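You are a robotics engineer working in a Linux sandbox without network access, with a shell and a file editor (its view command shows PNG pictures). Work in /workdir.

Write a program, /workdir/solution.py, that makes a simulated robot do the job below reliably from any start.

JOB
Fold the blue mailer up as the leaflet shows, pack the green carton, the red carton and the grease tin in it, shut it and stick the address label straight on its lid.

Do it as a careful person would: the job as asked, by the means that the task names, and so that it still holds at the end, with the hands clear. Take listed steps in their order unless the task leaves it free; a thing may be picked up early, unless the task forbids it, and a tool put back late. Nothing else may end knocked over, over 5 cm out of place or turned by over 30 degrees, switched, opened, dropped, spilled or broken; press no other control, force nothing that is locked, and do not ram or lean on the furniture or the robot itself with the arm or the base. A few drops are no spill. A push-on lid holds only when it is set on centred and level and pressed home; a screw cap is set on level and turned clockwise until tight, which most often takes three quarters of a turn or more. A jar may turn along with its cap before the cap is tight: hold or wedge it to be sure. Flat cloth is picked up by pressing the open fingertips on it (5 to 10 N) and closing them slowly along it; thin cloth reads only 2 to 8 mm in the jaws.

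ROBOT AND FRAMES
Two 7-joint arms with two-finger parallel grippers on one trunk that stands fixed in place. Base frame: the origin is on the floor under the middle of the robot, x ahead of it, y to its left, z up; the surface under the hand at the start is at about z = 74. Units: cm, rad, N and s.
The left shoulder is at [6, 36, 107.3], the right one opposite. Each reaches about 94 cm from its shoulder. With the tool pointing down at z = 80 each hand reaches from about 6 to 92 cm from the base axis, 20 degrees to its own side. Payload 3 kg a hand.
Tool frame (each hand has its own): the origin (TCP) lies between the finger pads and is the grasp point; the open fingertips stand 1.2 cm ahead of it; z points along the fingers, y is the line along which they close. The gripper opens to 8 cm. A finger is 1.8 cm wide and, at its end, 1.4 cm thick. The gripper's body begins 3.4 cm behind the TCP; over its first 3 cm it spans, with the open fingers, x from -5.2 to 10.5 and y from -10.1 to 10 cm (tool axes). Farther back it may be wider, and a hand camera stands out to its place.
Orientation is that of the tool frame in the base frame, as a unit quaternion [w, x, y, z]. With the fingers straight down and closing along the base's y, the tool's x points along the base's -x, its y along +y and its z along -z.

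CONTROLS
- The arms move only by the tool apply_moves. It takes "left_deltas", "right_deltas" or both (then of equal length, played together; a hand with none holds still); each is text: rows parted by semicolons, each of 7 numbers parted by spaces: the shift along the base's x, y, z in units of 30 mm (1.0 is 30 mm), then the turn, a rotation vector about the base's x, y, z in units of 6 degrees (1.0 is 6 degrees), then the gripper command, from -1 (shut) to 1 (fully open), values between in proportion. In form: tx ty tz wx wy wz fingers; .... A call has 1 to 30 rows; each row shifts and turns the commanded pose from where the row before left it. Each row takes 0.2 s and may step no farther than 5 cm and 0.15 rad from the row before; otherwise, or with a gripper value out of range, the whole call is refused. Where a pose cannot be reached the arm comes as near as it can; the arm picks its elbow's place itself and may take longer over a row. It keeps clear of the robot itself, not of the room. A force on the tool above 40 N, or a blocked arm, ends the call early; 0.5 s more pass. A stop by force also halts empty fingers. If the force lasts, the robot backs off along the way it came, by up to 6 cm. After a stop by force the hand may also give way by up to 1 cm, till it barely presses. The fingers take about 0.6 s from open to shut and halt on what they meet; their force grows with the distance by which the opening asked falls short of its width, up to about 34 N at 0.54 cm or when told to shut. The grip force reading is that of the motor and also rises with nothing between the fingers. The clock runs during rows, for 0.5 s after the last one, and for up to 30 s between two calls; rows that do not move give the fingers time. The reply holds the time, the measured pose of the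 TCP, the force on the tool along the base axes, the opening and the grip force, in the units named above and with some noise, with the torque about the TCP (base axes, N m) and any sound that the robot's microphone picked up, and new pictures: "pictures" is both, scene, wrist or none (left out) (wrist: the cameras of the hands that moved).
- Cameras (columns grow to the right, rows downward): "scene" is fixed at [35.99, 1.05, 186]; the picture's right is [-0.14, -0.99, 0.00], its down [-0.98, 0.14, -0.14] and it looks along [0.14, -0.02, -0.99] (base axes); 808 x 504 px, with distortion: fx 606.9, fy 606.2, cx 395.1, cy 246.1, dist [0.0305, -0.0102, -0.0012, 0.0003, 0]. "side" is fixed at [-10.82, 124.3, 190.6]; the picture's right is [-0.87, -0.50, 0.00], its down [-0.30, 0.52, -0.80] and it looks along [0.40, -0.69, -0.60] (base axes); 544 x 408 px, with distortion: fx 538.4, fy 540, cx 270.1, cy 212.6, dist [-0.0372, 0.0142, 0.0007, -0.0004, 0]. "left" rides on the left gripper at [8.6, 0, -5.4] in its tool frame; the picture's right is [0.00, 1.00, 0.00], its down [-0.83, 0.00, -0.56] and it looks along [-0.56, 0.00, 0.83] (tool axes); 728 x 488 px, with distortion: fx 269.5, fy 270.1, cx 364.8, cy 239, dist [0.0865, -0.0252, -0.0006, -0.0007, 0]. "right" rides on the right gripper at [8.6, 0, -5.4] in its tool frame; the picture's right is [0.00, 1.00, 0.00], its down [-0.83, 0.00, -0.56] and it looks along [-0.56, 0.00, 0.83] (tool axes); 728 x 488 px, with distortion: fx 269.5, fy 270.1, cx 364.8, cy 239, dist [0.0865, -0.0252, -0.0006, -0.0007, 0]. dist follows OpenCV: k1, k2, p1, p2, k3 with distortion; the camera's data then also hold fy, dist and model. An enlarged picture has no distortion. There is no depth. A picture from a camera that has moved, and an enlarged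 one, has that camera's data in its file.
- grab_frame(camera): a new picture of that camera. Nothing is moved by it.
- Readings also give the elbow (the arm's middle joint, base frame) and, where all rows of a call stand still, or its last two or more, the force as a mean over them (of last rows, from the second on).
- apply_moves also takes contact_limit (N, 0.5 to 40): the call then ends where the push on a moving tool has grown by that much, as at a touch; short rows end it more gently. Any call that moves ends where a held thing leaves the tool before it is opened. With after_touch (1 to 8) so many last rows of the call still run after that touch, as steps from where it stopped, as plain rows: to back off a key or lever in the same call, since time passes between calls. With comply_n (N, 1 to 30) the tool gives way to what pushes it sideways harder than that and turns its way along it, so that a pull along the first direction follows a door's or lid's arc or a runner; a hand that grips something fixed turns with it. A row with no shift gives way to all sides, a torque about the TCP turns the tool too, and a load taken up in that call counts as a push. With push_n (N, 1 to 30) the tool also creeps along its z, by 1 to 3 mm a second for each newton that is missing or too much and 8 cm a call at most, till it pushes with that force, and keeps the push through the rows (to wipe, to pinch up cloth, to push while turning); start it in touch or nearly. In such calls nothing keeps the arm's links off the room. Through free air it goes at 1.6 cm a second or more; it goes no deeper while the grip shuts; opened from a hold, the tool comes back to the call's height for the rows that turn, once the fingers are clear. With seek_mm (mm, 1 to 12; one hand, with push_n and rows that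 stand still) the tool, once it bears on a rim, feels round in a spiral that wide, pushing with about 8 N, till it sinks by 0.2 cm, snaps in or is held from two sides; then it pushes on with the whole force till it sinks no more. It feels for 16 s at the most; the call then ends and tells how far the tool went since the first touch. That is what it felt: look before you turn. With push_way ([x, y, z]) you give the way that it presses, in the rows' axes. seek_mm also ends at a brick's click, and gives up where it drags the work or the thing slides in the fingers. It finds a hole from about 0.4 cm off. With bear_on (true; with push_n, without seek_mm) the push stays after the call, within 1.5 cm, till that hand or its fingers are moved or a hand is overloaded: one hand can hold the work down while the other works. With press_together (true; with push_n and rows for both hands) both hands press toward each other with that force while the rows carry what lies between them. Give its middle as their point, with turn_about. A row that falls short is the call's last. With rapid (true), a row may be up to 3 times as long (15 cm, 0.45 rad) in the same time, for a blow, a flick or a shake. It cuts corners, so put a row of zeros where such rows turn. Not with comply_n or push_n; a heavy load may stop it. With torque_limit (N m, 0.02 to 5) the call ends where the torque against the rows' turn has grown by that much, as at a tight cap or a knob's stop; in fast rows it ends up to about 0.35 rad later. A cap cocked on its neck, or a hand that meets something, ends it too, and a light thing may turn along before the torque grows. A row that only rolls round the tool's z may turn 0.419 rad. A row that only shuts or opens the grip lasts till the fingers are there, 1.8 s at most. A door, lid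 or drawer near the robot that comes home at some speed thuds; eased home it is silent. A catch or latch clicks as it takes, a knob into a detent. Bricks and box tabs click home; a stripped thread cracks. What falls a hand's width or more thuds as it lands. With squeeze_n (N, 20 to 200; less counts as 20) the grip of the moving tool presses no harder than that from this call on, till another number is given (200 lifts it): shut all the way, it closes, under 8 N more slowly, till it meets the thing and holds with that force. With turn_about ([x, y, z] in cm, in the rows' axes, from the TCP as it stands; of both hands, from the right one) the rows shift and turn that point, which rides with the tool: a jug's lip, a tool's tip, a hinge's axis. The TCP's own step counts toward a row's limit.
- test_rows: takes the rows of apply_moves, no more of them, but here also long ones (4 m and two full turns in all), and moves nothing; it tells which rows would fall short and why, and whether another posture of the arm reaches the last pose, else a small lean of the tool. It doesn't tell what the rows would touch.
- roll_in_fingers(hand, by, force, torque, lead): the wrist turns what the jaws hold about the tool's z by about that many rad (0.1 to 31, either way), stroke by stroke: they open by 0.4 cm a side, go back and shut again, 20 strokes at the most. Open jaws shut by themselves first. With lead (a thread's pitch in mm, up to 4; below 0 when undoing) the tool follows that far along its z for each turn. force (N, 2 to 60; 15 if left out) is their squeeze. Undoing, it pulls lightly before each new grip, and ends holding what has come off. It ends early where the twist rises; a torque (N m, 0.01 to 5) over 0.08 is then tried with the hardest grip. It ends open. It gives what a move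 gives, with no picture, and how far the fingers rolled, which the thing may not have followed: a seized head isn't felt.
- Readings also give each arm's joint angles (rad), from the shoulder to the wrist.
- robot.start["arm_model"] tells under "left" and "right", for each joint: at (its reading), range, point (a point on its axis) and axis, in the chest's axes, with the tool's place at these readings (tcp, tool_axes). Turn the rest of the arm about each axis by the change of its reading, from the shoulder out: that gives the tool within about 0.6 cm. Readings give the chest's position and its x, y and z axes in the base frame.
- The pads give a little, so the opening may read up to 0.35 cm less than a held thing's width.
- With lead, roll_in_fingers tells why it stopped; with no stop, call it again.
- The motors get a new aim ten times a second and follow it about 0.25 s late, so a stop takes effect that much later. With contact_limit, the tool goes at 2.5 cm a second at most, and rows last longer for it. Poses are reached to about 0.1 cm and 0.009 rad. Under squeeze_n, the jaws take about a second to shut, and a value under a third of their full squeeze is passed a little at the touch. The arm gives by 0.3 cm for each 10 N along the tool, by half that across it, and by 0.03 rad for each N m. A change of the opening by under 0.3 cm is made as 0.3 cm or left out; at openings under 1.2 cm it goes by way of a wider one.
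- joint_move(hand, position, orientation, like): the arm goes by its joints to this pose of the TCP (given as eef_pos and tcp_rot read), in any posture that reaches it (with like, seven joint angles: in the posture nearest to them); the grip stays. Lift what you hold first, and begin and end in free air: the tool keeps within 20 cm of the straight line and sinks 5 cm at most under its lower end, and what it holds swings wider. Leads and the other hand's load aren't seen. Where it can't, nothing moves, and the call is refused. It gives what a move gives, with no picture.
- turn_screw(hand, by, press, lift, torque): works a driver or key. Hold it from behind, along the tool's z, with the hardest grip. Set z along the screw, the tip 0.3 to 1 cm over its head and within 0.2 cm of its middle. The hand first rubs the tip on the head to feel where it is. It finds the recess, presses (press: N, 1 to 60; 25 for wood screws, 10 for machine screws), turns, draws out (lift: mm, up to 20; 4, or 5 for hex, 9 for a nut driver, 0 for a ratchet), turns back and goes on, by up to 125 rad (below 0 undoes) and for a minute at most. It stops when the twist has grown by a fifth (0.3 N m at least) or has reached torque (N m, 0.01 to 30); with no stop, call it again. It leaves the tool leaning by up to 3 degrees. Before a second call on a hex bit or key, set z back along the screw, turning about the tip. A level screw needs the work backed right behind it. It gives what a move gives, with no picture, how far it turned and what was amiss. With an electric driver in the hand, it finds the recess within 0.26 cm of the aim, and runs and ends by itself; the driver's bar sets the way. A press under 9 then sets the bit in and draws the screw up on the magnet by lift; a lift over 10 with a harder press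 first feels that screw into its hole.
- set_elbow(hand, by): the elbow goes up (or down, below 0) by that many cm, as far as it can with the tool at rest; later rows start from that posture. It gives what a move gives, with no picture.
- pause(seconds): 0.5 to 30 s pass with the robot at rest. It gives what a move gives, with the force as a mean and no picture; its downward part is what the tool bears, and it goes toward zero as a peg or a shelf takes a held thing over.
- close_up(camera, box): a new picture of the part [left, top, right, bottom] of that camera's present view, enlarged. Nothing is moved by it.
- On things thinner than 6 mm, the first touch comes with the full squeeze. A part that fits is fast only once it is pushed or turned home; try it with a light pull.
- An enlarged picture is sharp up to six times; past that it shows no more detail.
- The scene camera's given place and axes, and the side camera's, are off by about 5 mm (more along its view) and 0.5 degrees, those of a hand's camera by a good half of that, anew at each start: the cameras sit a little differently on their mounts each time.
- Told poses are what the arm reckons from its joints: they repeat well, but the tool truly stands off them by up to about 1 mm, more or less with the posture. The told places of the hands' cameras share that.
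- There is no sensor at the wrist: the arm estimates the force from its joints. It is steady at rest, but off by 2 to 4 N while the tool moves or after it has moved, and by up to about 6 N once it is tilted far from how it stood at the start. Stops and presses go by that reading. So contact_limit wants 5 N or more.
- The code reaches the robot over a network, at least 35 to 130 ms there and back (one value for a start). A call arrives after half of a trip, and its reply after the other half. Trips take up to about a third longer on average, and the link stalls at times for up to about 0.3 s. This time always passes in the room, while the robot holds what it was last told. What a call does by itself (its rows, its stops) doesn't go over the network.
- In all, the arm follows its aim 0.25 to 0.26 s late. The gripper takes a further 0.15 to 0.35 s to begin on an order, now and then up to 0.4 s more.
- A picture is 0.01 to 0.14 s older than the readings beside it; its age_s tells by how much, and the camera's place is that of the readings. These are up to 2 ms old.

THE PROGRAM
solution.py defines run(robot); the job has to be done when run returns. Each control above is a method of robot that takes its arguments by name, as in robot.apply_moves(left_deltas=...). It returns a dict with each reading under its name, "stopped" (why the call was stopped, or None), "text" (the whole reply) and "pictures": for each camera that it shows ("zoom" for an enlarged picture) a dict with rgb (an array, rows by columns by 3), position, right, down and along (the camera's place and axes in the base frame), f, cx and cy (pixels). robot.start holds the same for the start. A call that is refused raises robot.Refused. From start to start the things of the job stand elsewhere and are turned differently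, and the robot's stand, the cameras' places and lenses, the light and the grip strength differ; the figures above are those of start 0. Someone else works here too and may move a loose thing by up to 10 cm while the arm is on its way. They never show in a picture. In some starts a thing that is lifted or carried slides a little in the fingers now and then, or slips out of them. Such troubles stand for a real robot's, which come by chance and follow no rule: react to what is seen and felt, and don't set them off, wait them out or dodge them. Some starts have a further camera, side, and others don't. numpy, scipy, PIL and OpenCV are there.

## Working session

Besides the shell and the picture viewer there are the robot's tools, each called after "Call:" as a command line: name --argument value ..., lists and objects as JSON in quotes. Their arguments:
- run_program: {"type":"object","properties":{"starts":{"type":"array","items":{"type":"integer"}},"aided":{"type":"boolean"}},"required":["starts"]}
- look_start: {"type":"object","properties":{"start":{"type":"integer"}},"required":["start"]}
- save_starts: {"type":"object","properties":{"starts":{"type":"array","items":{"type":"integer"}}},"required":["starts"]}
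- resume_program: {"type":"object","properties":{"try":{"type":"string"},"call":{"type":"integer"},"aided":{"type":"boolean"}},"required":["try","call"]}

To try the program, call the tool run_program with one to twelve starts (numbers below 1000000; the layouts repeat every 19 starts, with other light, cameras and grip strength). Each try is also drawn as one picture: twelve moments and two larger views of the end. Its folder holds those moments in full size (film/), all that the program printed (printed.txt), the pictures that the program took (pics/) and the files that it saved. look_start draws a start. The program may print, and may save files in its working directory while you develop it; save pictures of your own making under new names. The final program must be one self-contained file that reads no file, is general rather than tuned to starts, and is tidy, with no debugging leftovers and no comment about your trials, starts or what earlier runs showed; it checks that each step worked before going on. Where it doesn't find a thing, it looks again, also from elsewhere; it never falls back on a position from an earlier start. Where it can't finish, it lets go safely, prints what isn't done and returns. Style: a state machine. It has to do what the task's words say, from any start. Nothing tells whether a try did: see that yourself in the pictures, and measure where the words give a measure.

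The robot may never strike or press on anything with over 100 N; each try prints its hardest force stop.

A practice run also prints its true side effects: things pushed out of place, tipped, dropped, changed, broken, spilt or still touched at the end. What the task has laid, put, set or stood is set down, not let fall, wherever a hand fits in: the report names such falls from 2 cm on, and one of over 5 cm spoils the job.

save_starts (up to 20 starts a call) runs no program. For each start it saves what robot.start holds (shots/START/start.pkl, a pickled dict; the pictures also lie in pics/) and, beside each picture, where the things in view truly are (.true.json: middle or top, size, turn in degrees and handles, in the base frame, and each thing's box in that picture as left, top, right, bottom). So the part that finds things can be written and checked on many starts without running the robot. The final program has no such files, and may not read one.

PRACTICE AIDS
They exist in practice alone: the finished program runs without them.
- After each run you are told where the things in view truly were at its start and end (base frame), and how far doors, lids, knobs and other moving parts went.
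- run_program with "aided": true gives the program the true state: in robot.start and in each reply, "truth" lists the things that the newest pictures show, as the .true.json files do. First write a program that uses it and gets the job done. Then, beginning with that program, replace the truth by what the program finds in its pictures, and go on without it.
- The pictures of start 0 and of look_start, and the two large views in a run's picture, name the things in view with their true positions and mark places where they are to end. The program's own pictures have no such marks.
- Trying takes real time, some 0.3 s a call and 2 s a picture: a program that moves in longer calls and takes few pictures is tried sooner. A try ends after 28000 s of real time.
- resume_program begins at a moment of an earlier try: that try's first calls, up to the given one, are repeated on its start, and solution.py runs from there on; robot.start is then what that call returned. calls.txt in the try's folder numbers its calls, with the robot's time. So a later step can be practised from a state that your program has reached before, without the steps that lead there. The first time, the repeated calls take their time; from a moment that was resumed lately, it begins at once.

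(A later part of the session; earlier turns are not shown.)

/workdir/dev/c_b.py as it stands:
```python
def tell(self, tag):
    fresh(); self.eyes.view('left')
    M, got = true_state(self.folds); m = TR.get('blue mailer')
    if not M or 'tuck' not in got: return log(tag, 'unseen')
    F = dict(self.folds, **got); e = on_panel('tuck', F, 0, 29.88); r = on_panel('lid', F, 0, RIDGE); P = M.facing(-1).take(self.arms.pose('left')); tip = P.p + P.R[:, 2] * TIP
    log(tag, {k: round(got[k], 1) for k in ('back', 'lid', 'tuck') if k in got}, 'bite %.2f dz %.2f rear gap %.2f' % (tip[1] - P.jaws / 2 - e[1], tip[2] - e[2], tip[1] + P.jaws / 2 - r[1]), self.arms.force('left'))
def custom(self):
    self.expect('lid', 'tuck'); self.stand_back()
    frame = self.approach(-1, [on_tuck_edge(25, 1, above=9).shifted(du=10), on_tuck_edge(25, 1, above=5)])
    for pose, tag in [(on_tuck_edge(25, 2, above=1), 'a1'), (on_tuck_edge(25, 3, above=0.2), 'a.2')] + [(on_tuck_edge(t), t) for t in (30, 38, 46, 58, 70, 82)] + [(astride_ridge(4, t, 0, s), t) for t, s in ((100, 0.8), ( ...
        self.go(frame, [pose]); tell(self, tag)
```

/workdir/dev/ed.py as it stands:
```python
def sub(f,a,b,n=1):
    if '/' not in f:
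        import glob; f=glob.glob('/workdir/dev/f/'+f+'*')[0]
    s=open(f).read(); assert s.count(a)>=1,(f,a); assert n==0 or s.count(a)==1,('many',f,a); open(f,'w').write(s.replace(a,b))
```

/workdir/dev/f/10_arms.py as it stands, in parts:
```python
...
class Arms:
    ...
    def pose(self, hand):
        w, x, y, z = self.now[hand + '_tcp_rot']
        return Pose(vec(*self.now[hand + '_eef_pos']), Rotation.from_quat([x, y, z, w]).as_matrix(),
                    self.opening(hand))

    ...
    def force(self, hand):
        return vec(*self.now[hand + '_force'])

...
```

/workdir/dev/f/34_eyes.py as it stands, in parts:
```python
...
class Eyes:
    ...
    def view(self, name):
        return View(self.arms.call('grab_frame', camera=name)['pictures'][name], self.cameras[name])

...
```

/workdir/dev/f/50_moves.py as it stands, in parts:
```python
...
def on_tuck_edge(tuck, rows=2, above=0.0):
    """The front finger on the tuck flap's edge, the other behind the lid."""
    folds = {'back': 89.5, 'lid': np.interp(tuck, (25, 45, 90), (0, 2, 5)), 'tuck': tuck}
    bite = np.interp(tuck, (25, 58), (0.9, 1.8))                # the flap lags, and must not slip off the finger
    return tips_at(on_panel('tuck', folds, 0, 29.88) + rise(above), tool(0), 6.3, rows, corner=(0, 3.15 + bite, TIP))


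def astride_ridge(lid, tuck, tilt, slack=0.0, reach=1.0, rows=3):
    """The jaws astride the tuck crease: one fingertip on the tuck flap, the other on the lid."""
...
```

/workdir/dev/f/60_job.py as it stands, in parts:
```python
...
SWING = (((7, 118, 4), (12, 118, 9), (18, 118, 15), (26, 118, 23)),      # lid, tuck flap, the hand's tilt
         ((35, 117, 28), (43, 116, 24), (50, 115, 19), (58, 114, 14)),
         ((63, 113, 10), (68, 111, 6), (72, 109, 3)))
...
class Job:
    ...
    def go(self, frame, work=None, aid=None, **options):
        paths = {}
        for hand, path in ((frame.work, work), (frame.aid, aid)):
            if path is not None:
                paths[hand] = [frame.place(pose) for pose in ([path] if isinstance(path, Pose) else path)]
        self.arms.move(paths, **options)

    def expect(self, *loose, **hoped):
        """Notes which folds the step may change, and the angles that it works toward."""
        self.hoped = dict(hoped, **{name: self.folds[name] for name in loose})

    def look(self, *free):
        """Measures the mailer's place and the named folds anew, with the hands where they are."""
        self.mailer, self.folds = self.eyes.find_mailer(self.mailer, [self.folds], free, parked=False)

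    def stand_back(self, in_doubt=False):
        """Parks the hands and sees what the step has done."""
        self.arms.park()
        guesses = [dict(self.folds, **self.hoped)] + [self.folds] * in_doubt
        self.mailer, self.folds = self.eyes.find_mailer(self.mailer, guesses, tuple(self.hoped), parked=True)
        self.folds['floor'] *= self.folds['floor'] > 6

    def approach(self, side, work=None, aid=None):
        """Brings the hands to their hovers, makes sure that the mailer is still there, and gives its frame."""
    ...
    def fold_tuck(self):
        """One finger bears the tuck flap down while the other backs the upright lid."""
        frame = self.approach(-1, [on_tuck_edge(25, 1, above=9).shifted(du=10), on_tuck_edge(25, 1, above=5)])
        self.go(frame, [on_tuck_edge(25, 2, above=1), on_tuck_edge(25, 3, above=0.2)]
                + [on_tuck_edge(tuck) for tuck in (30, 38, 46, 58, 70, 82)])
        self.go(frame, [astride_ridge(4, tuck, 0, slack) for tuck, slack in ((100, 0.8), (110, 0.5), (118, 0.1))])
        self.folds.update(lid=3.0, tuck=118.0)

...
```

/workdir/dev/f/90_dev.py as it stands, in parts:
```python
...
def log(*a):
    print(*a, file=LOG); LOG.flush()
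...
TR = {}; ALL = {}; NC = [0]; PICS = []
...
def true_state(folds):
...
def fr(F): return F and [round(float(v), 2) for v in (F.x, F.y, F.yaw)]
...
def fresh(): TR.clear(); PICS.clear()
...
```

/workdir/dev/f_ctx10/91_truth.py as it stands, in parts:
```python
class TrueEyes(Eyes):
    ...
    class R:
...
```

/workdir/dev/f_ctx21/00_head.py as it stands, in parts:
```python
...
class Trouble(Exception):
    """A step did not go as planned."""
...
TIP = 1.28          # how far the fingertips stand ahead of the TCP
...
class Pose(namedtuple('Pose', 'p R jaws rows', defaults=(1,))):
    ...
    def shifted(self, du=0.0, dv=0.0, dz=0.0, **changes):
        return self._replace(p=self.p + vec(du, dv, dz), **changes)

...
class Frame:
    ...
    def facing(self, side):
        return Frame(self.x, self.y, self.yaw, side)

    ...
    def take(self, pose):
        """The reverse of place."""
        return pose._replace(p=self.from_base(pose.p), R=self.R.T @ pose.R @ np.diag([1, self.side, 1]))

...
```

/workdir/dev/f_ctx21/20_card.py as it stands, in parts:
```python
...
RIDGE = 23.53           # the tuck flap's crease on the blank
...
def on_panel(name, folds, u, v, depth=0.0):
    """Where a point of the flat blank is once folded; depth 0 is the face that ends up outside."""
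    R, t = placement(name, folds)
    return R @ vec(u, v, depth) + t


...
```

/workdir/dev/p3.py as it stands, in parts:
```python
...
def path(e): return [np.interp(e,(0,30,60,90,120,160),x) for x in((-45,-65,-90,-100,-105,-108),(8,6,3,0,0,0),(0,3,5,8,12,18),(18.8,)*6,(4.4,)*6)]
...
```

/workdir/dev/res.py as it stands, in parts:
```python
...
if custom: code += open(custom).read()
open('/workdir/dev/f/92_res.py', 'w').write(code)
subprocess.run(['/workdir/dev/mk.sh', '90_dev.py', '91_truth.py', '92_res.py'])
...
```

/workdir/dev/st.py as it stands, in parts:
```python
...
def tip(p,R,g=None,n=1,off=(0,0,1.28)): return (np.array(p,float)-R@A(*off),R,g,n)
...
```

```bash
cd /workdir; python3 - <<'E'
import sys; sys.path.insert(0,'/workdir/dev')
from ed import sub
sub('50',"bite = np.interp(tuck, (25, 58), (0.9, 1.8))                # the flap lags, and must not slip off the finger",
"bite = np.interp(tuck, (25, 30, 58), (1.15, 1.6, 2.1))      # the flap lags, and must not slip off the finger")
sub('60',"""        self.go(frame, [astride_ridge(4, tuck, 0, slack) for tuck, slack in ((100, 0.8), (110, 0.5), (118, 0.1))])""",
"""        self.go(frame, [astride_ridge(4, tuck, 0, slack, reach)
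                        for tuck, slack, reach in ((100, 0.8, 0.85), (110, 0.5, 0.92), (118, 0.1, 1))])""")
sub('/workdir/dev/c_b.py',"[(astride_ridge(4, t, 0, s), t) for t, s in ((100, 0.8), (110, 0.5), (118, 0.1))]","[(astride_ridge(4, t, 0, s, r), t) for t, s, r in ((100, 0.8, .85), (110, 0.5, .92), (118, 0.1, 1))]")
E
cat >> dev/c_b.py <<'E'
    self.folds.update(lid=3.0, tuck=118.0)
    for legs in SWING:
        self.look()
        for leg in legs:
            self.go(self.mailer.facing(-1), [astride_ridge(*leg)]); tell(self, leg)
        self.folds.update(lid=legs[-1][0] - 6.0, tuck=legs[-1][1] + 4.0)
E
python3 dev/res.py runs/150_start115 299 dev/c_b.py
```

```text
shut 299 [56.06, 0.15, -88.27]
```

Call:
resume_program --try "runs/149_start115" --call 306 --aided true

```text
start 115: the program ran to its end; ended at 664 s after 67 calls; force stops 0; side effects: none; picture: runs/154_start115/film.png
truly, at the start (base frame, cm): blue mailer middle [43.3, -1.0, 74.1], turned -92.0 degrees; green carton middle [49.1, 29.9, 75.6], turned -87.0 degrees; blue mailer inside top [43.7, -1.0, 74.3], turned -92.0 degrees; red carton middle [41.3, 29.6, 75.6], turned -87.0 degrees; grease tin middle [33.7, 29.2, 75.6], turned -87.0 degrees; address label middle [39.4, -39.8, 81.5], turned -73.0 degrees; blue mailer right lid wing middle [60.9, -13.0, 74.1], turned to 0.0 degrees (shut 90.0, open 0.0); blue mailer right back ear middle [51.8, -13.4, 74.1], turned to 0.0 degrees (shut 90.0, open 0.0); blue mailer lid middle [61.3, -1.8, 74.1], turned to -0.0 degrees (shut 90.0, open 0.0); blue mailer tuck flap middle [69.9, -2.2, 74.1], turned to -0.0 degrees (shut 90.0, open 0.0); blue mailer back wall middle [52.4, -1.4, 74.1], turned to -0.0 degrees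 (shut 90.0, open 0.0); order board middle [41.1, 29.6, 74.4], turned -87.0 degrees; blue mailer right outer wall middle [42.8, -14.3, 74.1], turned to -0.0 degrees (shut 90.0, open 0.0); blue mailer right wall top middle [42.6, -18.1, 74.1], turned to 0.0 degrees (shut 90.0, open 0.0); blue mailer left inner wall middle [44.2, 19.8, 74.1], turned to 0.0 degrees (shut 90.0, open 0.0); blue mailer right inner wall middle [42.4, -21.8, 74.1], turned to 0.0 degrees (shut 90.0, open 0.0)
truly, at the end (base frame, cm): blue mailer middle [56.5, 0.5, 74.1], turned -89.0 degrees; green carton middle [57.2, -2.5, 75.1], turned 2.0 degrees; blue mailer inside top [56.9, 0.5, 74.3], turned -89.0 degrees; red carton middle [57.0, 3.4, 75.1], turned 1.0 degrees; grease tin middle [56.1, 0.4, 76.7], turned 94.0 degrees; address label middle [39.5, -40.0, 81.5], turned -77.0 degrees; label feeder middle [43.6, -39.0, 77.7], turned -77.0 degrees; orange towel middle [59.7, 51.0, 75.9], its own corners [[56.8, 46.2, 74.3], [51.1, 54.6, 74.3], [54.7, 55.9, 78.0], [72.1, 42.6, 74.3]], 36% lying open; blue mailer left lid wing middle [56.5, 8.9, 83.9], turned to 94.8 degrees (shut 90.0, open 0.0); blue mailer right lid wing middle [56.9, -8.1, 83.9], turned to 92.5 degrees (shut 90.0, open 0.0); order board middle [41.1, 29.6, 74.4], turned -87.0 degrees; blue mailer left wall top middle [56.3, 10.0, 81.0], turned to 90.5 degrees (shut 90.0, open 0.0); blue mailer right wall top middle [56.7, -9.1, 81.0], turned to 92.5 degrees (shut 90.0, open 0.0); teal swim shirt middle [63.7, -62.9, 77.2], its own corners (two of the hem, then the upper outer ends) [[71.6, -62.4, 74.1], [64.4, -63.3, 74.1], [58.8, -53.1, 74.1], [69.2, -70.6, 74.1]], the middle of its top edge [55.3, -60.7, 74.5],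 21% lying open; blue mailer left outer wall middle [56.2, 10.3, 77.6], turned to 89.6 degrees (shut 90.0, open 0.0); blue mailer left inner wall middle [56.3, 9.6, 77.6], turned to 88.9 degrees (shut 90.0, open 0.0)
truly, parts that move: blue mailer right lid wing turns from 90 (shut) to 0 (open) degrees: 0 at the start, 0 to 92.6 on the way, 92.5 at the end; blue mailer right back ear turns from 90 (shut) to 0 (open) degrees: 0 at the start, 0 to 0 on the way, 0 at the end; blue mailer lid turns from 90 (shut) to 0 (open) degrees: -0 at the start, -0.6 to 66.6 on the way, 36.1 at the end; blue mailer tuck flap turns from 90 (shut) to 0 (open) degrees: -0 at the start, -0 to 118.9 on the way, 70.1 at the end; blue mailer back wall turns from 90 (shut) to 0 (open) degrees: -0 at the start, -0 to 91.1 on the way, 91 at the end; blue mailer right outer wall turns from 90 (shut) to 0 (open) degrees: -0 at the start, -0 to -0 on the way, -0 at the end; blue mailer right wall top turns from 90 (shut) to 0 (open) degrees: 0 at the start, 0 to 92.6 on the way, 92.5 at the end; blue mailer left inner wall turns from 90 (shut) to 0 (open) degrees: 0 at the start, 0 to 88.9 on the way, 88.9 at the end
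Not done: shut the lid, stick the label
```

```bash
cd /workdir; cut -c1-200 $(ls -d runs/*_start115 | tail -1)/log.txt | grep -v "^CAL\|^STATE\|^#"
```

```text
      LOOK stand_back:1431 [56.0, 0.18, -87.73] d=0.16 s=0.81 ERR=0.15 lid=-1 tuck=25(25) | 
      LOOK approach:1438 [56.03, 0.19, -87.9] d=0.05 s=0.75 ERR=0.11 | 
a1 {'back': 89.1, 'lid': -0.6, 'tuck': 25.4} bite 0.87 dz 1.01 rear gap 4.54 [ 1.6 -1.5  2.1]
a.2 {'back': 89.1, 'lid': -0.6, 'tuck': 25.4} bite 0.87 dz 0.12 rear gap 4.54 [ 2.9 -2.   1.4]
30 {'back': 89.1, 'lid': -0.6, 'tuck': 25.4} bite 0.70 dz -0.27 rear gap 4.37 [ 3.1 -2.4  3. ]
38 {'back': 89.2, 'lid': 0.2, 'tuck': 31.7} bite 0.73 dz -0.32 rear gap 3.68 [ 3.5 -2.3  5.5]
46 {'back': 89.2, 'lid': 0.2, 'tuck': 40.6} bite 0.74 dz -0.36 rear gap 2.89 [ 0.6 -3.1  5.1]
58 {'back': 89.2, 'lid': 0.7, 'tuck': 55.8} bite 1.12 dz -0.25 rear gap 2.09 [ 1.7 -1.3  5.5]
70 {'back': 89.2, 'lid': 1.0, 'tuck': 70.2} bite 1.12 dz -0.18 rear gap 1.32 [ 2.  -0.9  4.6]
82 {'back': 89.2, 'lid': 2.1, 'tuck': 81.8} bite 0.80 dz -0.24 rear gap 0.65 [ 1.1 -3.7  3.8]
100 {'back': 89.3, 'lid': 5.2, 'tuck': 94.6} bite 0.77 dz -0.08 rear gap 0.32 [ 1.5 -3.1  3.7]
110 {'back': 89.6, 'lid': 5.6, 'tuck': 104.5} bite 0.87 dz 0.13 rear gap 0.20 [ 2.  -1.1  4.3]
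118 {'back': 90.0, 'lid': 7.4, 'tuck': 111.7} bite 1.04 dz 0.38 rear gap 0.38 [2.3 0.  4. ]
      LOOK look:1425 [56.67, 0.15, -87.98] d=0.66 s=0.64 ERR=0.08 | tuck=112
(7, 118, 4) {'back': 90.2, 'lid': 7.3, 'tuck': 115.2} bite 1.00 dz 0.63 rear gap 0.52 [ 1.8 -1.9  2.7]
(12, 118, 9) {'back': 90.7, 'lid': 9.5, 'tuck': 116.2} bite 0.70 dz 0.75 rear gap 0.44 [ 3.  -0.6  3.4]
(18, 118, 15) {'back': 91.1, 'lid': 14.6, 'tuck': 117.1} bite 0.53 dz 1.04 rear gap 0.73 [ 1.  -1.3  2.8]
(26, 118, 23) {'back': 91.1, 'lid': 22.5, 'tuck': 117.8} bite 0.28 dz 1.46 rear gap 1.19 [ 0.7 -1.9  4.2]
      LOOK look:1425 [56.68, 0.12, -87.94] d=0.04 s=0.61 ERR=0.07 | 
(35, 117, 28) {'back': 91.1, 'lid': 31.1, 'tuck': 116.7} bite 0.11 dz 1.76 rear gap 1.72 [ 2.2 -1.8  4.9]
(43, 116, 24) {'back': 91.1, 'lid': 39.0, 'tuck': 116.4} bite 0.18 dz 1.83 rear gap 2.56 [ 1.3 -2.5  5.8]
(50, 115, 19) {'back': 91.1, 'lid': 44.7, 'tuck': 115.6} bite 0.30 dz 2.06 rear gap 3.18 [ 0.9 -1.8  0.2]
(58, 114, 14) {'back': 91.1, 'lid': 50.6, 'tuck': 118.9} bite 0.31 dz 2.83 rear gap 3.55 [ 0.5 -0.6  9.2]
      LOOK look:1425 [56.4, 0.19, -87.68] d=0.34 s=0.60 ERR=0.12 | 
(63, 113, 10) {'back': 91.1, 'lid': 56.9, 'tuck': 114.4} bite 0.37 dz 3.41 rear gap 3.82 [ 0.8 -2.1  5.9]
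(68, 111, 6) {'back': 91.1, 'lid': 62.4, 'tuck': 110.1} bite 0.35 dz 4.02 rear gap 3.95 [-0.5 -1.3  7.6]
(72, 109, 3) {'back': 91.1, 'lid': 66.6, 'tuck': 105.5} bite 0.50 dz 4.38 rear gap 4.07 [-0.2 -1.7  4.6]
```

```bash
cd /workdir; python3 - <<'E'
import sys; sys.path.insert(0,'/workdir/dev')
from ed import sub
sub('60',"""                + [on_tuck_edge(tuck) for tuck in (30, 38, 46, 58, 70, 82)])
        self.go(frame, [astride_ridge(4, tuck, 0, slack, reach)
                        for tuck, slack, reach in ((100, 0.8, 0.85), (110, 0.5, 0.92), (118, 0.1, 1))])""",
"""                + [on_tuck_edge(tuck) for tuck in (30, 38, 46, 58, 70)])
        self.folds['tuck'] = 70.0
        self.look('tuck')
        if self.folds['tuck'] < 45:
            raise Trouble('the tuck flap has slipped off the finger')
        self.go(self.mailer.facing(-1), [on_tuck_edge(82)] + [
            astride_ridge(4, tuck, 0, *grip) for tuck, *grip in ((100, 0.8, 0.85), (110, 0.5, 0.92), (118, 0.1, 1))])""")
E
cat > dev/c_c.py <<'E'
_ote = on_tuck_edge; N = [0]
def on_tuck_edge(tuck, rows=2, above=0.0):
    N[0] += above == 9
    p = _ote(tuck, rows, above)
    return p.shifted(dv=0.9 - np.interp(tuck, (25, 30, 58), (1.15, 1.6, 2.1)) - .2) if N[0] == 1 else p
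def custom(self):
    self.expect('lid', 'tuck'); self.stand_back(); return 'shut'
E
python3 dev/res.py runs/150_start115 299 dev/c_c.py STOP=take_label; cat runs/149_start114/printed.txt; sed -n 20,45p runs/149_start114/calls.txt | tr '\n' ';'
```

```text
shut 299 [56.06, 0.15, -88.27]
front_wall: stopped in row 13 (right hand): the force on the tool passed its limit at 40 N (the readings are from after the stop); the commanded pose is now the measured one
20 31.3 s apply_moves;21 31.3 s close_up;22 31.4 s grab_frame;23 31.5 s grab_frame;24 38.1 s apply_moves;25 41.2 s apply_moves;26 43.0 s apply_moves;27 44.4 s apply_moves;28 47.0 s apply_moves;29 48.0 s apply_moves;30 48.8 s apply_moves;31 49.6 s apply_moves;32 50.4 s apply_moves;33 51.2 s apply_moves;34 52.0 s apply_moves;35 52.8 s apply_moves;36 53.6 s apply_moves;37 54.5 s apply_moves;38 58.8 s joint_move;39 61.0 s joint_move;40 61.7 s apply_moves;41 61.8 s close_up;42 61.9 s grab_frame;43 62.0 s grab_frame;44 66.4 s apply_moves;45 66.4 s close_up;
```

Call:
resume_program --try "runs/149_start115" --call 306 --aided true

```text
start 115: the program ran to its end; ended at 688 s after 58 calls; force stops 0; side effects: none; picture: runs/155_start115/film.png
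truly, at the start (base frame, cm): blue mailer middle [43.3, -1.0, 74.1], turned -92.0 degrees; green carton middle [49.1, 29.9, 75.6], turned -87.0 degrees; blue mailer inside top [43.7, -1.0, 74.3], turned -92.0 degrees; red carton middle [41.3, 29.6, 75.6], turned -87.0 degrees; grease tin middle [33.7, 29.2, 75.6], turned -87.0 degrees; address label middle [39.4, -39.8, 81.5], turned -73.0 degrees; blue mailer right lid wing middle [60.9, -13.0, 74.1], turned to 0.0 degrees (shut 90.0, open 0.0); blue mailer right back ear middle [51.8, -13.4, 74.1], turned to 0.0 degrees (shut 90.0, open 0.0); blue mailer lid middle [61.3, -1.8, 74.1], turned to -0.0 degrees (shut 90.0, open 0.0); blue mailer tuck flap middle [69.9, -2.2, 74.1], turned to -0.0 degrees (shut 90.0, open 0.0); blue mailer back wall middle [52.4, -1.4, 74.1], turned to -0.0 degrees (shut 90.0, open 0.0); order board middle [41.1, 29.6, 74.4], turned -87.0 degrees; blue mailer right outer wall middle [42.8, -14.3, 74.1], turned to -0.0 degrees (shut 90.0, open 0.0); blue mailer right wall top middle [42.6, -18.1, 74.1], turned to 0.0 degrees (shut 90.0, open 0.0); blue mailer left inner wall middle [44.2, 19.8, 74.1], turned to 0.0 degrees (shut 90.0, open 0.0); blue mailer right inner wall middle [42.4, -21.8, 74.1], turned to 0.0 degrees (shut 90.0, open 0.0)
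truly, at the end (base frame, cm): blue mailer middle [56.9, 0.1, 74.1], turned -87.0 degrees; green carton middle [57.8, -2.8, 75.1], turned 3.0 degrees; blue mailer inside top [57.3, 0.1, 74.3], turned -87.0 degrees; red carton middle [57.5, 3.1, 75.1], turned 3.0 degrees; grease tin middle [56.7, 0.1, 76.7], turned 95.0 degrees; address label middle [39.5, -40.0, 81.5], turned -77.0 degrees; label feeder middle [43.6, -39.0, 77.7], turned -77.0 degrees; orange towel middle [59.7, 51.0, 75.9], its own corners [[56.8, 46.2, 74.3], [51.1, 54.6, 74.3], [54.7, 55.9, 78.0], [72.1, 42.6, 74.3]], 36% lying open; order board middle [41.1, 29.6, 74.4], turned -87.0 degrees; blue mailer left wall top middle [56.5, 9.6, 81.0], turned to 90.5 degrees (shut 90.0, open 0.0); blue mailer right wall top middle [57.4, -9.4, 81.0], turned to 92.5 degrees (shut 90.0, open 0.0); teal swim shirt middle [63.7, -62.9, 77.2], its own corners (two of the hem, then the upper outer ends) [[71.6, -62.4, 74.1], [64.4, -63.3, 74.1], [58.8, -53.1, 74.1], [69.2, -70.6, 74.1]], the middle of its top edge [55.3, -60.7, 74.5], 21% lying open; blue mailer left outer wall middle [56.5, 10.0, 77.6], turned to 89.6 degrees (shut 90.0, open 0.0); blue mailer right outer wall middle [57.4, -9.7, 77.6], turned to 89.6 degrees (shut 90.0, open 0.0); blue mailer left lid wing middle [56.7, 8.6, 78.3], turned to 94.9 degrees (shut 90.0, open 0.0); blue mailer left inner wall middle [56.5, 9.2, 77.6], turned to 88.9 degrees (shut 90.0, open 0.0)
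truly, parts that move: blue mailer right lid wing turns from 90 (shut) to 0 (open) degrees: 0 at the start, 0 to 92.6 on the way, 92.5 at the end; blue mailer right back ear turns from 90 (shut) to 0 (open) degrees: 0 at the start, 0 to 0 on the way, 0 at the end; blue mailer lid turns from 90 (shut) to 0 (open) degrees: -0 at the start, -0.6 to 91.5 on the way, 91.5 at the end; blue mailer tuck flap turns from 90 (shut) to 0 (open) degrees: -0 at the start, -0 to 117.2 on the way, 88.1 at the end; blue mailer back wall turns from 90 (shut) to 0 (open) degrees: -0 at the start, -0 to 91.1 on the way, 90.9 at the end; blue mailer right outer wall turns from 90 (shut) to 0 (open) degrees: -0 at the start, -0 to 89.6 on the way, 89.6 at the end; blue mailer right wall top turns from 90 (shut) to 0 (open) degrees: 0 at the start, 0 to 92.6 on the way, 92.5 at the end; blue mailer left inner wall turns from 90 (shut) to 0 (open) degrees: 0 at the start, 0 to 88.9 on the way, 88.9 at the end
shut: the tuck flap has slipped off the finger
Not done: stick the label
```

```bash
cd /workdir; cut -c1-200 $(ls -d runs/*_start115 | tail -1)/log.txt | grep -v "^CAL\|^STATE"; grep -v "^STATE\|^CAL" runs/150_start114/log.txt | head -36 | cut -c1-200
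```

```text
#2 t=622 stand_back:1429 | l e0.07 F0,-3,0 o3.96 el12,37 | r e0.05 F0,1,-1 o3.37 el12,-37 
      LOOK stand_back:1431 [56.0, 0.18, -87.73] d=0.16 s=0.82 ERR=0.15 lid=-1 tuck=25(25) | 
== shut call 5
#6 t=626 approach:1437 | l e0.10 F1,-2,1 o6.26 el24,27 
      LOOK approach:1438<fold_tuck:1907<shut:1882 [56.01, 0.18, -87.84] d=0.03 s=0.71 ERR=0.11 | 
#10 t=631 fold_tuck:1908 | l e0.03 F3,-1,2 o6.26 el23,27 
      LOOK fold_tuck:1911<shut:1882 [56.02, 0.16, -87.84] d=0.02 s=0.68 ERR=0.09 tuck=22(25) | 
TROUBLE the tuck flap has slipped off the finger
== recover call 13
#14 t=634 withdraw:2061 | l e0.02 F3,-1,2 o7.96 el23,27 
#15 t=635 withdraw:2061 | l e0.06 F3,-3,1 o7.96 el22,27 
#16 t=637 withdraw:2061 | l e0.11 F2,-2,1 o7.96 el12,32 
#17 t=639 withdraw:2064 | l e0.12 F3,-2,1 o7.96 el12,37 | r e0.08 F0,2,0 o3.37 el12,-37 
#18 t=640 stand_back:1429 | l e0.06 F2,-1,0 o7.96 el12,37 | r e0.13 F0,1,0 o3.37 el12,-37 
      LOOK stand_back:1431<recover:2040 [56.0, 0.18, -87.71] d=0.05 s=0.84 ERR=0.11 lid=-2 tuck=24(25) | 
== shut call 21
#22 t=644 approach:1437 | l e0.11 F3,-5,2 o6.26 el24,26 
      LOOK approach:1438<fold_tuck:1907<shut:1882 [56.03, 0.2, -87.92] d=0.07 s=0.74 ERR=0.11 | 
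#26 t=648 fold_tuck:1908 | l e0.18 F2,-3,4 o6.28 el24,26 
      LOOK fold_tuck:1911<shut:1882 [56.12, 0.19, -87.78] d=0.12 s=0.67 ERR=0.17 tuck=70(70) | 
#30 t=652 fold_tuck:1914 | l e0.22 F5,0,5 o5.11 el25,25 
      LOOK shut:1890 [57.15, 0.11, -87.26] d=1.12 s=0.54 ERR=0.11 | lid=9 tuck=108
#34 t=656 shut:1891 | l e0.17 F3,-3,3 o5.13 el21,24 
      LOOK shut:1890 [57.16, 0.08, -87.11] d=0.06 s=0.59 ERR=0.08 | 
#38 t=659 shut:1891 | l e0.33 F-3,-4,8 o4.52 el23,24 
      LOOK shut:1890 [57.08, 0.12, -87.05] d=0.10 s=0.58 ERR=0.10 | 
#42 t=662 shut:1891 | l e0.20 F0,-3,6 o4.46 el25,25 
      LOOK shut:1893 [57.41, 0.15, -87.03] d=0.34 s=0.63 ERR=0.08 | tuck=104
#46 t=665 shut:1895 | l e0.16 F4,1,3 o6.50 el25,25 
      LOOK shut:1897 [57.12, 0.19, -87.13] d=0.31 s=0.59 ERR=0.09 | 
#50 t=668 shut:1899 | l e0.28 F2,-1,9 o6.46 el25,24 
#51 t=681 pause 
#52 t=684 shut:1901 | l e0.12 F2,-2,-1 o6.48 el22,26 
#53 t=687 stand_back:1429 | l e0.08 F1,-1,0 o6.48 el12,37 | r e0.05 F-1,1,2 o3.37 el12,-37 
      LOOK stand_back:1431<shut:1902 [56.9, 0.18, -87.02] d=0.24 s=0.83 ERR=0.13 lid=85 tuck=89 | 
== shut call 56
== take_label call 56
#57 t=688 withdraw:2064 | l e0.14 F0,-1,2 o6.48 el12,37 | r e0.04 F0,2,2 o3.37 el12,-37 
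== survey call 0
#1 t=3 survey:1010 | l e0.05 F-3,2,1 o8.00 el12,37 | r e0.10 F2,1,1 o8.00 el12,-37 
#5 t=6 survey:1010 | l e0.07 F1,1,1 o8.00 el21,31 | r e0.09 F-2,0,1 o8.00 el21,-32 
#8 t=10 survey:1010 | l e0.05 F-2,-1,-1 o8.00 el12,37 | r e0.12 F2,2,0 o8.00 el12,-37 
      FIND address label 5 (array([ 47.96, -36.49,  81.58]), -84.9, 1.6) ([48.1, -36.6, 81.5], -85.0, 0)
layout 0 [45.92, 2.83, -72.88] true [45.94, 2.75, -72.65] edge 30.0 rear 80.5 [55.5, 37.0, 80.0] [47.96, -36.49, -84.93]
== front_wall call 9
== overhang call 9
#10 t=15 approach:1430 | l e0.02 F2,2,0 o0.00 el18,31 | r e0.18 F-1,-1,1 o0.00 el24,-25 
      LOOK approach:1431<overhang:1512 [45.88, 2.81, -72.92] d=0.06 s=0.65 ERR=0.13 | 
#14 t=20 overhang:1514 | l e0.15 F1,1,4 o0.00 el25,28 | r e0.24 F-2,-2,7 o0.00 el28,-23 
#15 t=27 overhang:1522 | l e0.02 F1,1,0 o0.00 el15,32 | r e0.12 F-2,0,1 o0.00 el21,-27 
#16 t=29 stand_back:1422 | l e0.09 F-1,-1,0 o0.00 el12,37 | r e0.12 F2,3,0 o0.00 el12,-37 
      LOOK stand_back:1424<overhang:1524 [40.77, 1.24, -73.07] d=0.13 s=0.94 ERR=0.11 | 
== overhang call 19
== front_wall call 19
#20 t=33 approach:1430 | l e0.10 F1,0,0 o0.00 el3,25 | r e0.04 F-1,0,1 o7.94 el21,-25 
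      LOOK approach:1431<front_wall:1536 [40.82, 1.19, -72.95] d=0.09 s=0.61 ERR=0.03 | 
#24 t=40 front_wall:1537 | r e0.71 F-4,-4,20 o7.94 el26,-21 
#25 t=47 front_wall:1538 | l e0.11 F-2,-2,0 o0.00 el0,15 
#26 t=51 front_wall:1538 | l e0.44 F2,2,16 o0.00 el2,11 
#27 t=66 pause 
#28 t=70 front_wall:1540 | l e0.05 F0,0,0 o0.00 el5,26 
#29 t=72 front_wall:1541 | l e0.02 F0,0,1 o0.00 el-1,32 | r e0.12 F1,1,0 o7.94 el21,-25 
#30 t=76 stand_back:1422 | l e0.02 F-2,0,1 o0.00 el12,37 | r e0.06 F2,2,0 o7.94 el12,-37 
      LOOK stand_back:1424<front_wall:1542 [41.05, 1.47, -74.82] d=0.69 s=0.91 ERR=0.11 F=86 RF=-10 LF=-10 | 
== front_wall call 33
== square_up call 33
#34 t=79 approach:1430 | r e0.09 F1,0,0 o3.95 el11,-29 
      LOOK approach:1431<take_front_wall:1451<square_up:1553 [41.05, 1.45, -74.82] d=0.02 s=0.80 ERR=0.12 | 
#38 t=84 take_front_wall:1452 | r e0.04 F-1,1,1 o0.27 el20,-26 
#39 t=85 carry:1478 | r e0.10 F0,1,0 o0.27 el17,-27 
#40 t=87 carry:1481 | r e0.11 F-1,-1,0 o0.27 el21,-26 
#41 t=92 carry:1484 | r e0.05 F-1,0,2 o0.27 el22,-24 
#42 t=93 carry:1489 | r e0.05 F0,0,2 o0.27 el22,-24 
#43 t=94 leave_front_wall:1458 | r e0.05 F0,0,2 o3.48 el22,-24 
```

```bash
cd /workdir; python3 - <<'E'
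import sys; sys.path.insert(0,'/workdir/dev')
from ed import sub
sub('50',"bite = np.interp(tuck, (25, 30, 58), (1.15, 1.6, 2.1))      # the flap lags, and must not slip off the finger",
"bite = np.interp(tuck, (25, 30), (1.15, 1.7))               # the flap lags, and must not slip off the finger")
sub('60',"astride_ridge(4, tuck, 0, *grip) for tuck, *grip in ((100, 0.8, 0.85), (110, 0.5, 0.92), (118, 0.1, 1))])",
"astride_ridge(6, tuck, 0, *grip) for tuck, *grip in ((100, 0.8, 0.88), (110, 0.5, 0.96), (118, 0.1, 1))])")
E
cat > dev/c_b.py <<'E'
def tell(self, tag):
    fresh(); self.eyes.view('left')
    M, got = true_state(self.folds); m = TR.get('blue mailer')
    if not M or 'tuck' not in got: return log(tag, 'unseen')
    F = dict(self.folds, **got); e = on_panel('tuck', F, 0, 29.88); r = on_panel('lid', F, 0, RIDGE); P = M.facing(-1).take(self.arms.pose('left')); tip = P.p + P.R[:, 2] * TIP
    log(tag, fr(M), {k: round(got[k], 1) for k in ('back', 'lid', 'tuck') if k in got}, 'bite %.2f dz %.2f rear gap %.2f' % (tip[1] - P.jaws / 2 - e[1], tip[2] - e[2], tip[1] + P.jaws / 2 - r[1]), self.arms.force('left'))
def custom(self):
    self.expect('lid', 'tuck'); self.stand_back()
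    frame = self.approach(-1, [on_tuck_edge(25, 1, above=9).shifted(du=10), on_tuck_edge(25, 1, above=5)])
    self.go(frame, [on_tuck_edge(25, 2, above=1), on_tuck_edge(25, 3, above=0.2)] + [on_tuck_edge(t) for t in (30, 38, 46)]); tell(self, 46)
    self.go(frame, [on_tuck_edge(t) for t in (58, 70)]); tell(self, 70)
    self.go(frame, [on_tuck_edge(82), astride_ridge(6, 100, 0, .8, .88)]); tell(self, 100)
    self.go(frame, [astride_ridge(6, 110, 0, .5, .96), astride_ridge(6, 118, 0, .1, 1)]); tell(self, 118)
E
python3 dev/res.py runs/150_start115 299 dev/c_b.py
```

```text
shut 299 [56.06, 0.15, -88.27]
```

Call:
resume_program --try "runs/149_start115" --call 306 --aided true

```text
start 115: the program ran to its end; ended at 641 s after 22 calls; force stops 0; side effects: none; picture: runs/156_start115/film.png
truly, at the start (base frame, cm): blue mailer middle [43.3, -1.0, 74.1], turned -92.0 degrees; green carton middle [49.1, 29.9, 75.6], turned -87.0 degrees; blue mailer inside top [43.7, -1.0, 74.3], turned -92.0 degrees; red carton middle [41.3, 29.6, 75.6], turned -87.0 degrees; grease tin middle [33.7, 29.2, 75.6], turned -87.0 degrees; address label middle [39.4, -39.8, 81.5], turned -73.0 degrees; blue mailer right lid wing middle [60.9, -13.0, 74.1], turned to 0.0 degrees (shut 90.0, open 0.0); blue mailer right back ear middle [51.8, -13.4, 74.1], turned to 0.0 degrees (shut 90.0, open 0.0); blue mailer lid middle [61.3, -1.8, 74.1], turned to -0.0 degrees (shut 90.0, open 0.0); blue mailer tuck flap middle [69.9, -2.2, 74.1], turned to -0.0 degrees (shut 90.0, open 0.0); blue mailer back wall middle [52.4, -1.4, 74.1], turned to -0.0 degrees (shut 90.0, open 0.0); order board middle [41.1, 29.6, 74.4], turned -87.0 degrees; blue mailer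 right outer wall middle [42.8, -14.3, 74.1], turned to -0.0 degrees (shut 90.0, open 0.0); blue mailer right wall top middle [42.6, -18.1, 74.1], turned to 0.0 degrees (shut 90.0, open 0.0); blue mailer left inner wall middle [44.2, 19.8, 74.1], turned to 0.0 degrees (shut 90.0, open 0.0); blue mailer right inner wall middle [42.4, -21.8, 74.1], turned to 0.0 degrees (shut 90.0, open 0.0)
truly, at the end (base frame, cm): blue mailer middle [56.0, 0.1, 74.1], turned -88.0 degrees; green carton middle [56.9, -2.8, 75.1], turned 2.0 degrees; blue mailer inside top [56.4, 0.2, 74.3], turned -88.0 degrees; red carton middle [56.6, 3.1, 75.1], turned 2.0 degrees; grease tin middle [55.7, 0.1, 76.7], turned 95.0 degrees; address label middle [39.5, -40.0, 81.5], turned -77.0 degrees; label feeder middle [43.6, -39.0, 77.7], turned -77.0 degrees; orange towel middle [59.7, 51.0, 75.9], its own corners [[56.8, 46.2, 74.3], [51.1, 54.6, 74.3], [54.7, 55.9, 78.0], [72.1, 42.6, 74.3]], 36% lying open; blue mailer left lid wing middle [58.6, 8.7, 86.4], turned to 95.3 degrees (shut 90.0, open 0.0); blue mailer right lid wing middle [59.2, -8.3, 86.4], turned to 92.6 degrees (shut 90.0, open 0.0); order board middle [41.1, 29.6, 74.4], turned -87.0 degrees; blue mailer left wall top middle [55.7, 9.7, 81.0], turned to 90.5 degrees (shut 90.0, open 0.0); blue mailer right wall top middle [56.4, -9.4, 81.0], turned to 92.5 degrees (shut 90.0, open 0.0); teal swim shirt middle [63.7, -62.9, 77.2], its own corners (two of the hem, then the upper outer ends) [[71.6, -62.4, 74.1], [64.4, -63.3, 74.1], [58.8, -53.1, 74.1], [69.2, -70.6, 74.1]], the middle of its top edge [55.3, -60.7, 74.5], 21% lying open; blue mailer tuck flap middle [58.5, 0.2, 93.4], turned to 60.5 degrees (shut 90.0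, open 0.0); blue mailer left outer wall middle [55.7, 10.0, 77.6], turned to 89.6 degrees (shut 90.0, open 0.0)
truly, parts that move: blue mailer right lid wing turns from 90 (shut) to 0 (open) degrees: 0 at the start, 0 to 92.6 on the way, 92.6 at the end; blue mailer right back ear turns from 90 (shut) to 0 (open) degrees: 0 at the start, 0 to 0 on the way, 0 at the end; blue mailer lid turns from 90 (shut) to 0 (open) degrees: -0 at the start, -0.6 to 9 on the way, 1.3 at the end; blue mailer tuck flap turns from 90 (shut) to 0 (open) degrees: -0 at the start, -0 to 115.1 on the way, 60.5 at the end; blue mailer back wall turns from 90 (shut) to 0 (open) degrees: -0 at the start, -0 to 90.5 on the way, 90.5 at the end; blue mailer right outer wall turns from 90 (shut) to 0 (open) degrees: -0 at the start, -0 to -0 on the way, -0 at the end; blue mailer right wall top turns from 90 (shut) to 0 (open) degrees: 0 at the start, 0 to 92.6 on the way, 92.5 at the end; blue mailer left inner wall turns from 90 (shut) to 0 (open) degrees: 0 at the start, 0 to 88.9 on the way, 88.9 at the end
Not done: shut the lid, stick the label
```

```bash
cd /workdir; cut -c1-200 $(ls -d runs/*_start115 | tail -1)/log.txt | grep -v "^CAL\|^STATE\|^#"; cd runs/149_start114/pics; ls | grep png | head -30 | tr '\n' ' '
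```

```text
      LOOK stand_back:1431 [56.0, 0.18, -87.73] d=0.16 s=0.81 ERR=0.15 lid=-1 tuck=25(25) | 
      LOOK approach:1438 [56.02, 0.18, -87.92] d=0.05 s=0.76 ERR=0.10 | 
46 [56.03, 0.1, -87.94] {'back': 89.1, 'lid': 0.9, 'tuck': 40.9} bite 0.85 dz -0.33 rear gap 2.93 [-0.3 -3.1  5.5]
70 [56.05, 0.1, -87.93] {'back': 89.1, 'lid': 1.2, 'tuck': 69.0} bite 0.91 dz -0.28 rear gap 1.15 [ 1.6 -1.7  5.4]
100 [56.07, 0.1, -87.93] {'back': 89.2, 'lid': 4.3, 'tuck': 97.7} bite 0.80 dz -0.01 rear gap 0.38 [ 0.9 -1.1  4.2]
118 [56.06, 0.09, -87.94] {'back': 89.7, 'lid': 6.1, 'tuck': 115.1} bite 0.96 dz 0.39 rear gap 0.40 [ 1.8 -3.1  4.9]
000_left.png 000_right.png 000_scene.png 000_side.png 002_scene.png 003_left.png 004_right.png 006_left.png 007_right.png 010_zoom.png 012_zoom.png 013_left.png 014_right.png 020_zoom.png 021_left.png 022_right.png 025_zoom.png 026_left.png 027_right.png 049_zoom.png 050_left.png 051_right.png 054_zoom.png 055_left.png 056_right.png 068_zoom.png 069_left.png 070_right.png 073_zoom.png 074_left.png 
```

```bash
cd /workdir; cat dev/mk.sh; wc -l dev/f/*.py; cat dev/h3.py; ls runs | tail -15
```

```text
#!/bin/bash
cd /workdir/dev/f; cat [0-6]*.py "$@" > /workdir/solution.py; python3 -m py_compile /workdir/solution.py
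   143 dev/f/00_head.py
   176 dev/f/10_arms.py
    87 dev/f/20_card.py
   286 dev/f/30_sight.py
   183 dev/f/32_eyes.py
   203 dev/f/34_eyes.py
    87 dev/f/40_bench.py
   189 dev/f/50_moves.py
   722 dev/f/60_job.py
    79 dev/f/90_dev.py
    55 dev/f/91_truth.py
    45 dev/f/92_res.py
    21 dev/f/93_drop.py
     1 dev/f/94_stop.py
    12 dev/f/95_blind.py
    17 dev/f/x1.py
    18 dev/f/x2.py
    17 dev/f/x3.py
  2341 total
import json,glob,sys,numpy as np
sys.path.insert(0,'/workdir/dev')
from scipy.spatial.transform import Rotation as Rot
exec(open('/workdir/dev/kin.py').read())
g={}
for f in ('00_head','10_arms','20_card'): exec(open('/workdir/dev/f/%s.py'%f).read(),g)
A=Arm('left'); np.set_printoptions(precision=2,suppress=True,linewidth=200)
pts=[]
for b in range(85,140,3):
    fo={'back':b,'lid':12,'tuck':3}
    for n in ('tuck','left wing','lid'):
        o=g['PANELS'][n].outline
        for a,c in zip(o,np.roll(o,-1,0)):
            for t in np.linspace(0,1,6): pts.append(g['on_panel'](n,fo,*(a+(c-a)*t)))
pts=np.array(pts)
def margin(q):
    p,R,P,Z=A.fk(np.array(q)); tip=p+R[:,2]*1.28
    F=g['Frame'](tip[0]-0,tip[1]-19.8,-90)
    # wrist centre: intersection of axes 5 and 6
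    n=np.cross(Z[4],Z[5]); M=np.c_[Z[4],-Z[5],n]; s=np.linalg.solve(M,P[5]-P[4]); w=P[4]+s[0]*Z[4]
    W=F.from_base(w); z6=Z[5]@F.R
    if z6[0]<0: z6=-z6
    knuckle=W+8*z6
    return W,z6,np.linalg.norm(pts-knuckle,axis=1).min(),tip
if __name__=='__main__':
  out=[]
  for run in sorted(glob.glob('runs/1[2-5]*')):
    try: R=[json.loads(l) for l in open(run+'/rows.jsonl')]
    except: continue
    L=open(run+'/log.txt').read().split('\n')
    i=[k for k,l in enumerate(L) if ' back_wall:' in l and l.startswith('#') and ('o7.9' in l or 'o8.0' in l) and '| l ' in l]
    if not i: continue
    k=max(j for j in i if j<i[0]+3); n=int(L[k].split()[0][1:])
    q=[r['q'] for r in R if r['h']=='left' and r['n']>n][0]
    W,z6,m,tip=margin(q); out.append((m,run[5:],np.array(q),W,z6,tip[:2],'STOP' if 'stopped' in L[k+1] else ''))
  out.sort(key=lambda o:o[0])
  for o in out[:12]+out[12::6]: print('%.1f'%o[0],*o[1:])
149_start116
149_start117
149_start118
149_start119
149_start120
150_start109
150_start114
150_start115
150_start118
151_start109
152_start115
153_start115
154_start115
155_start115
156_start115
```

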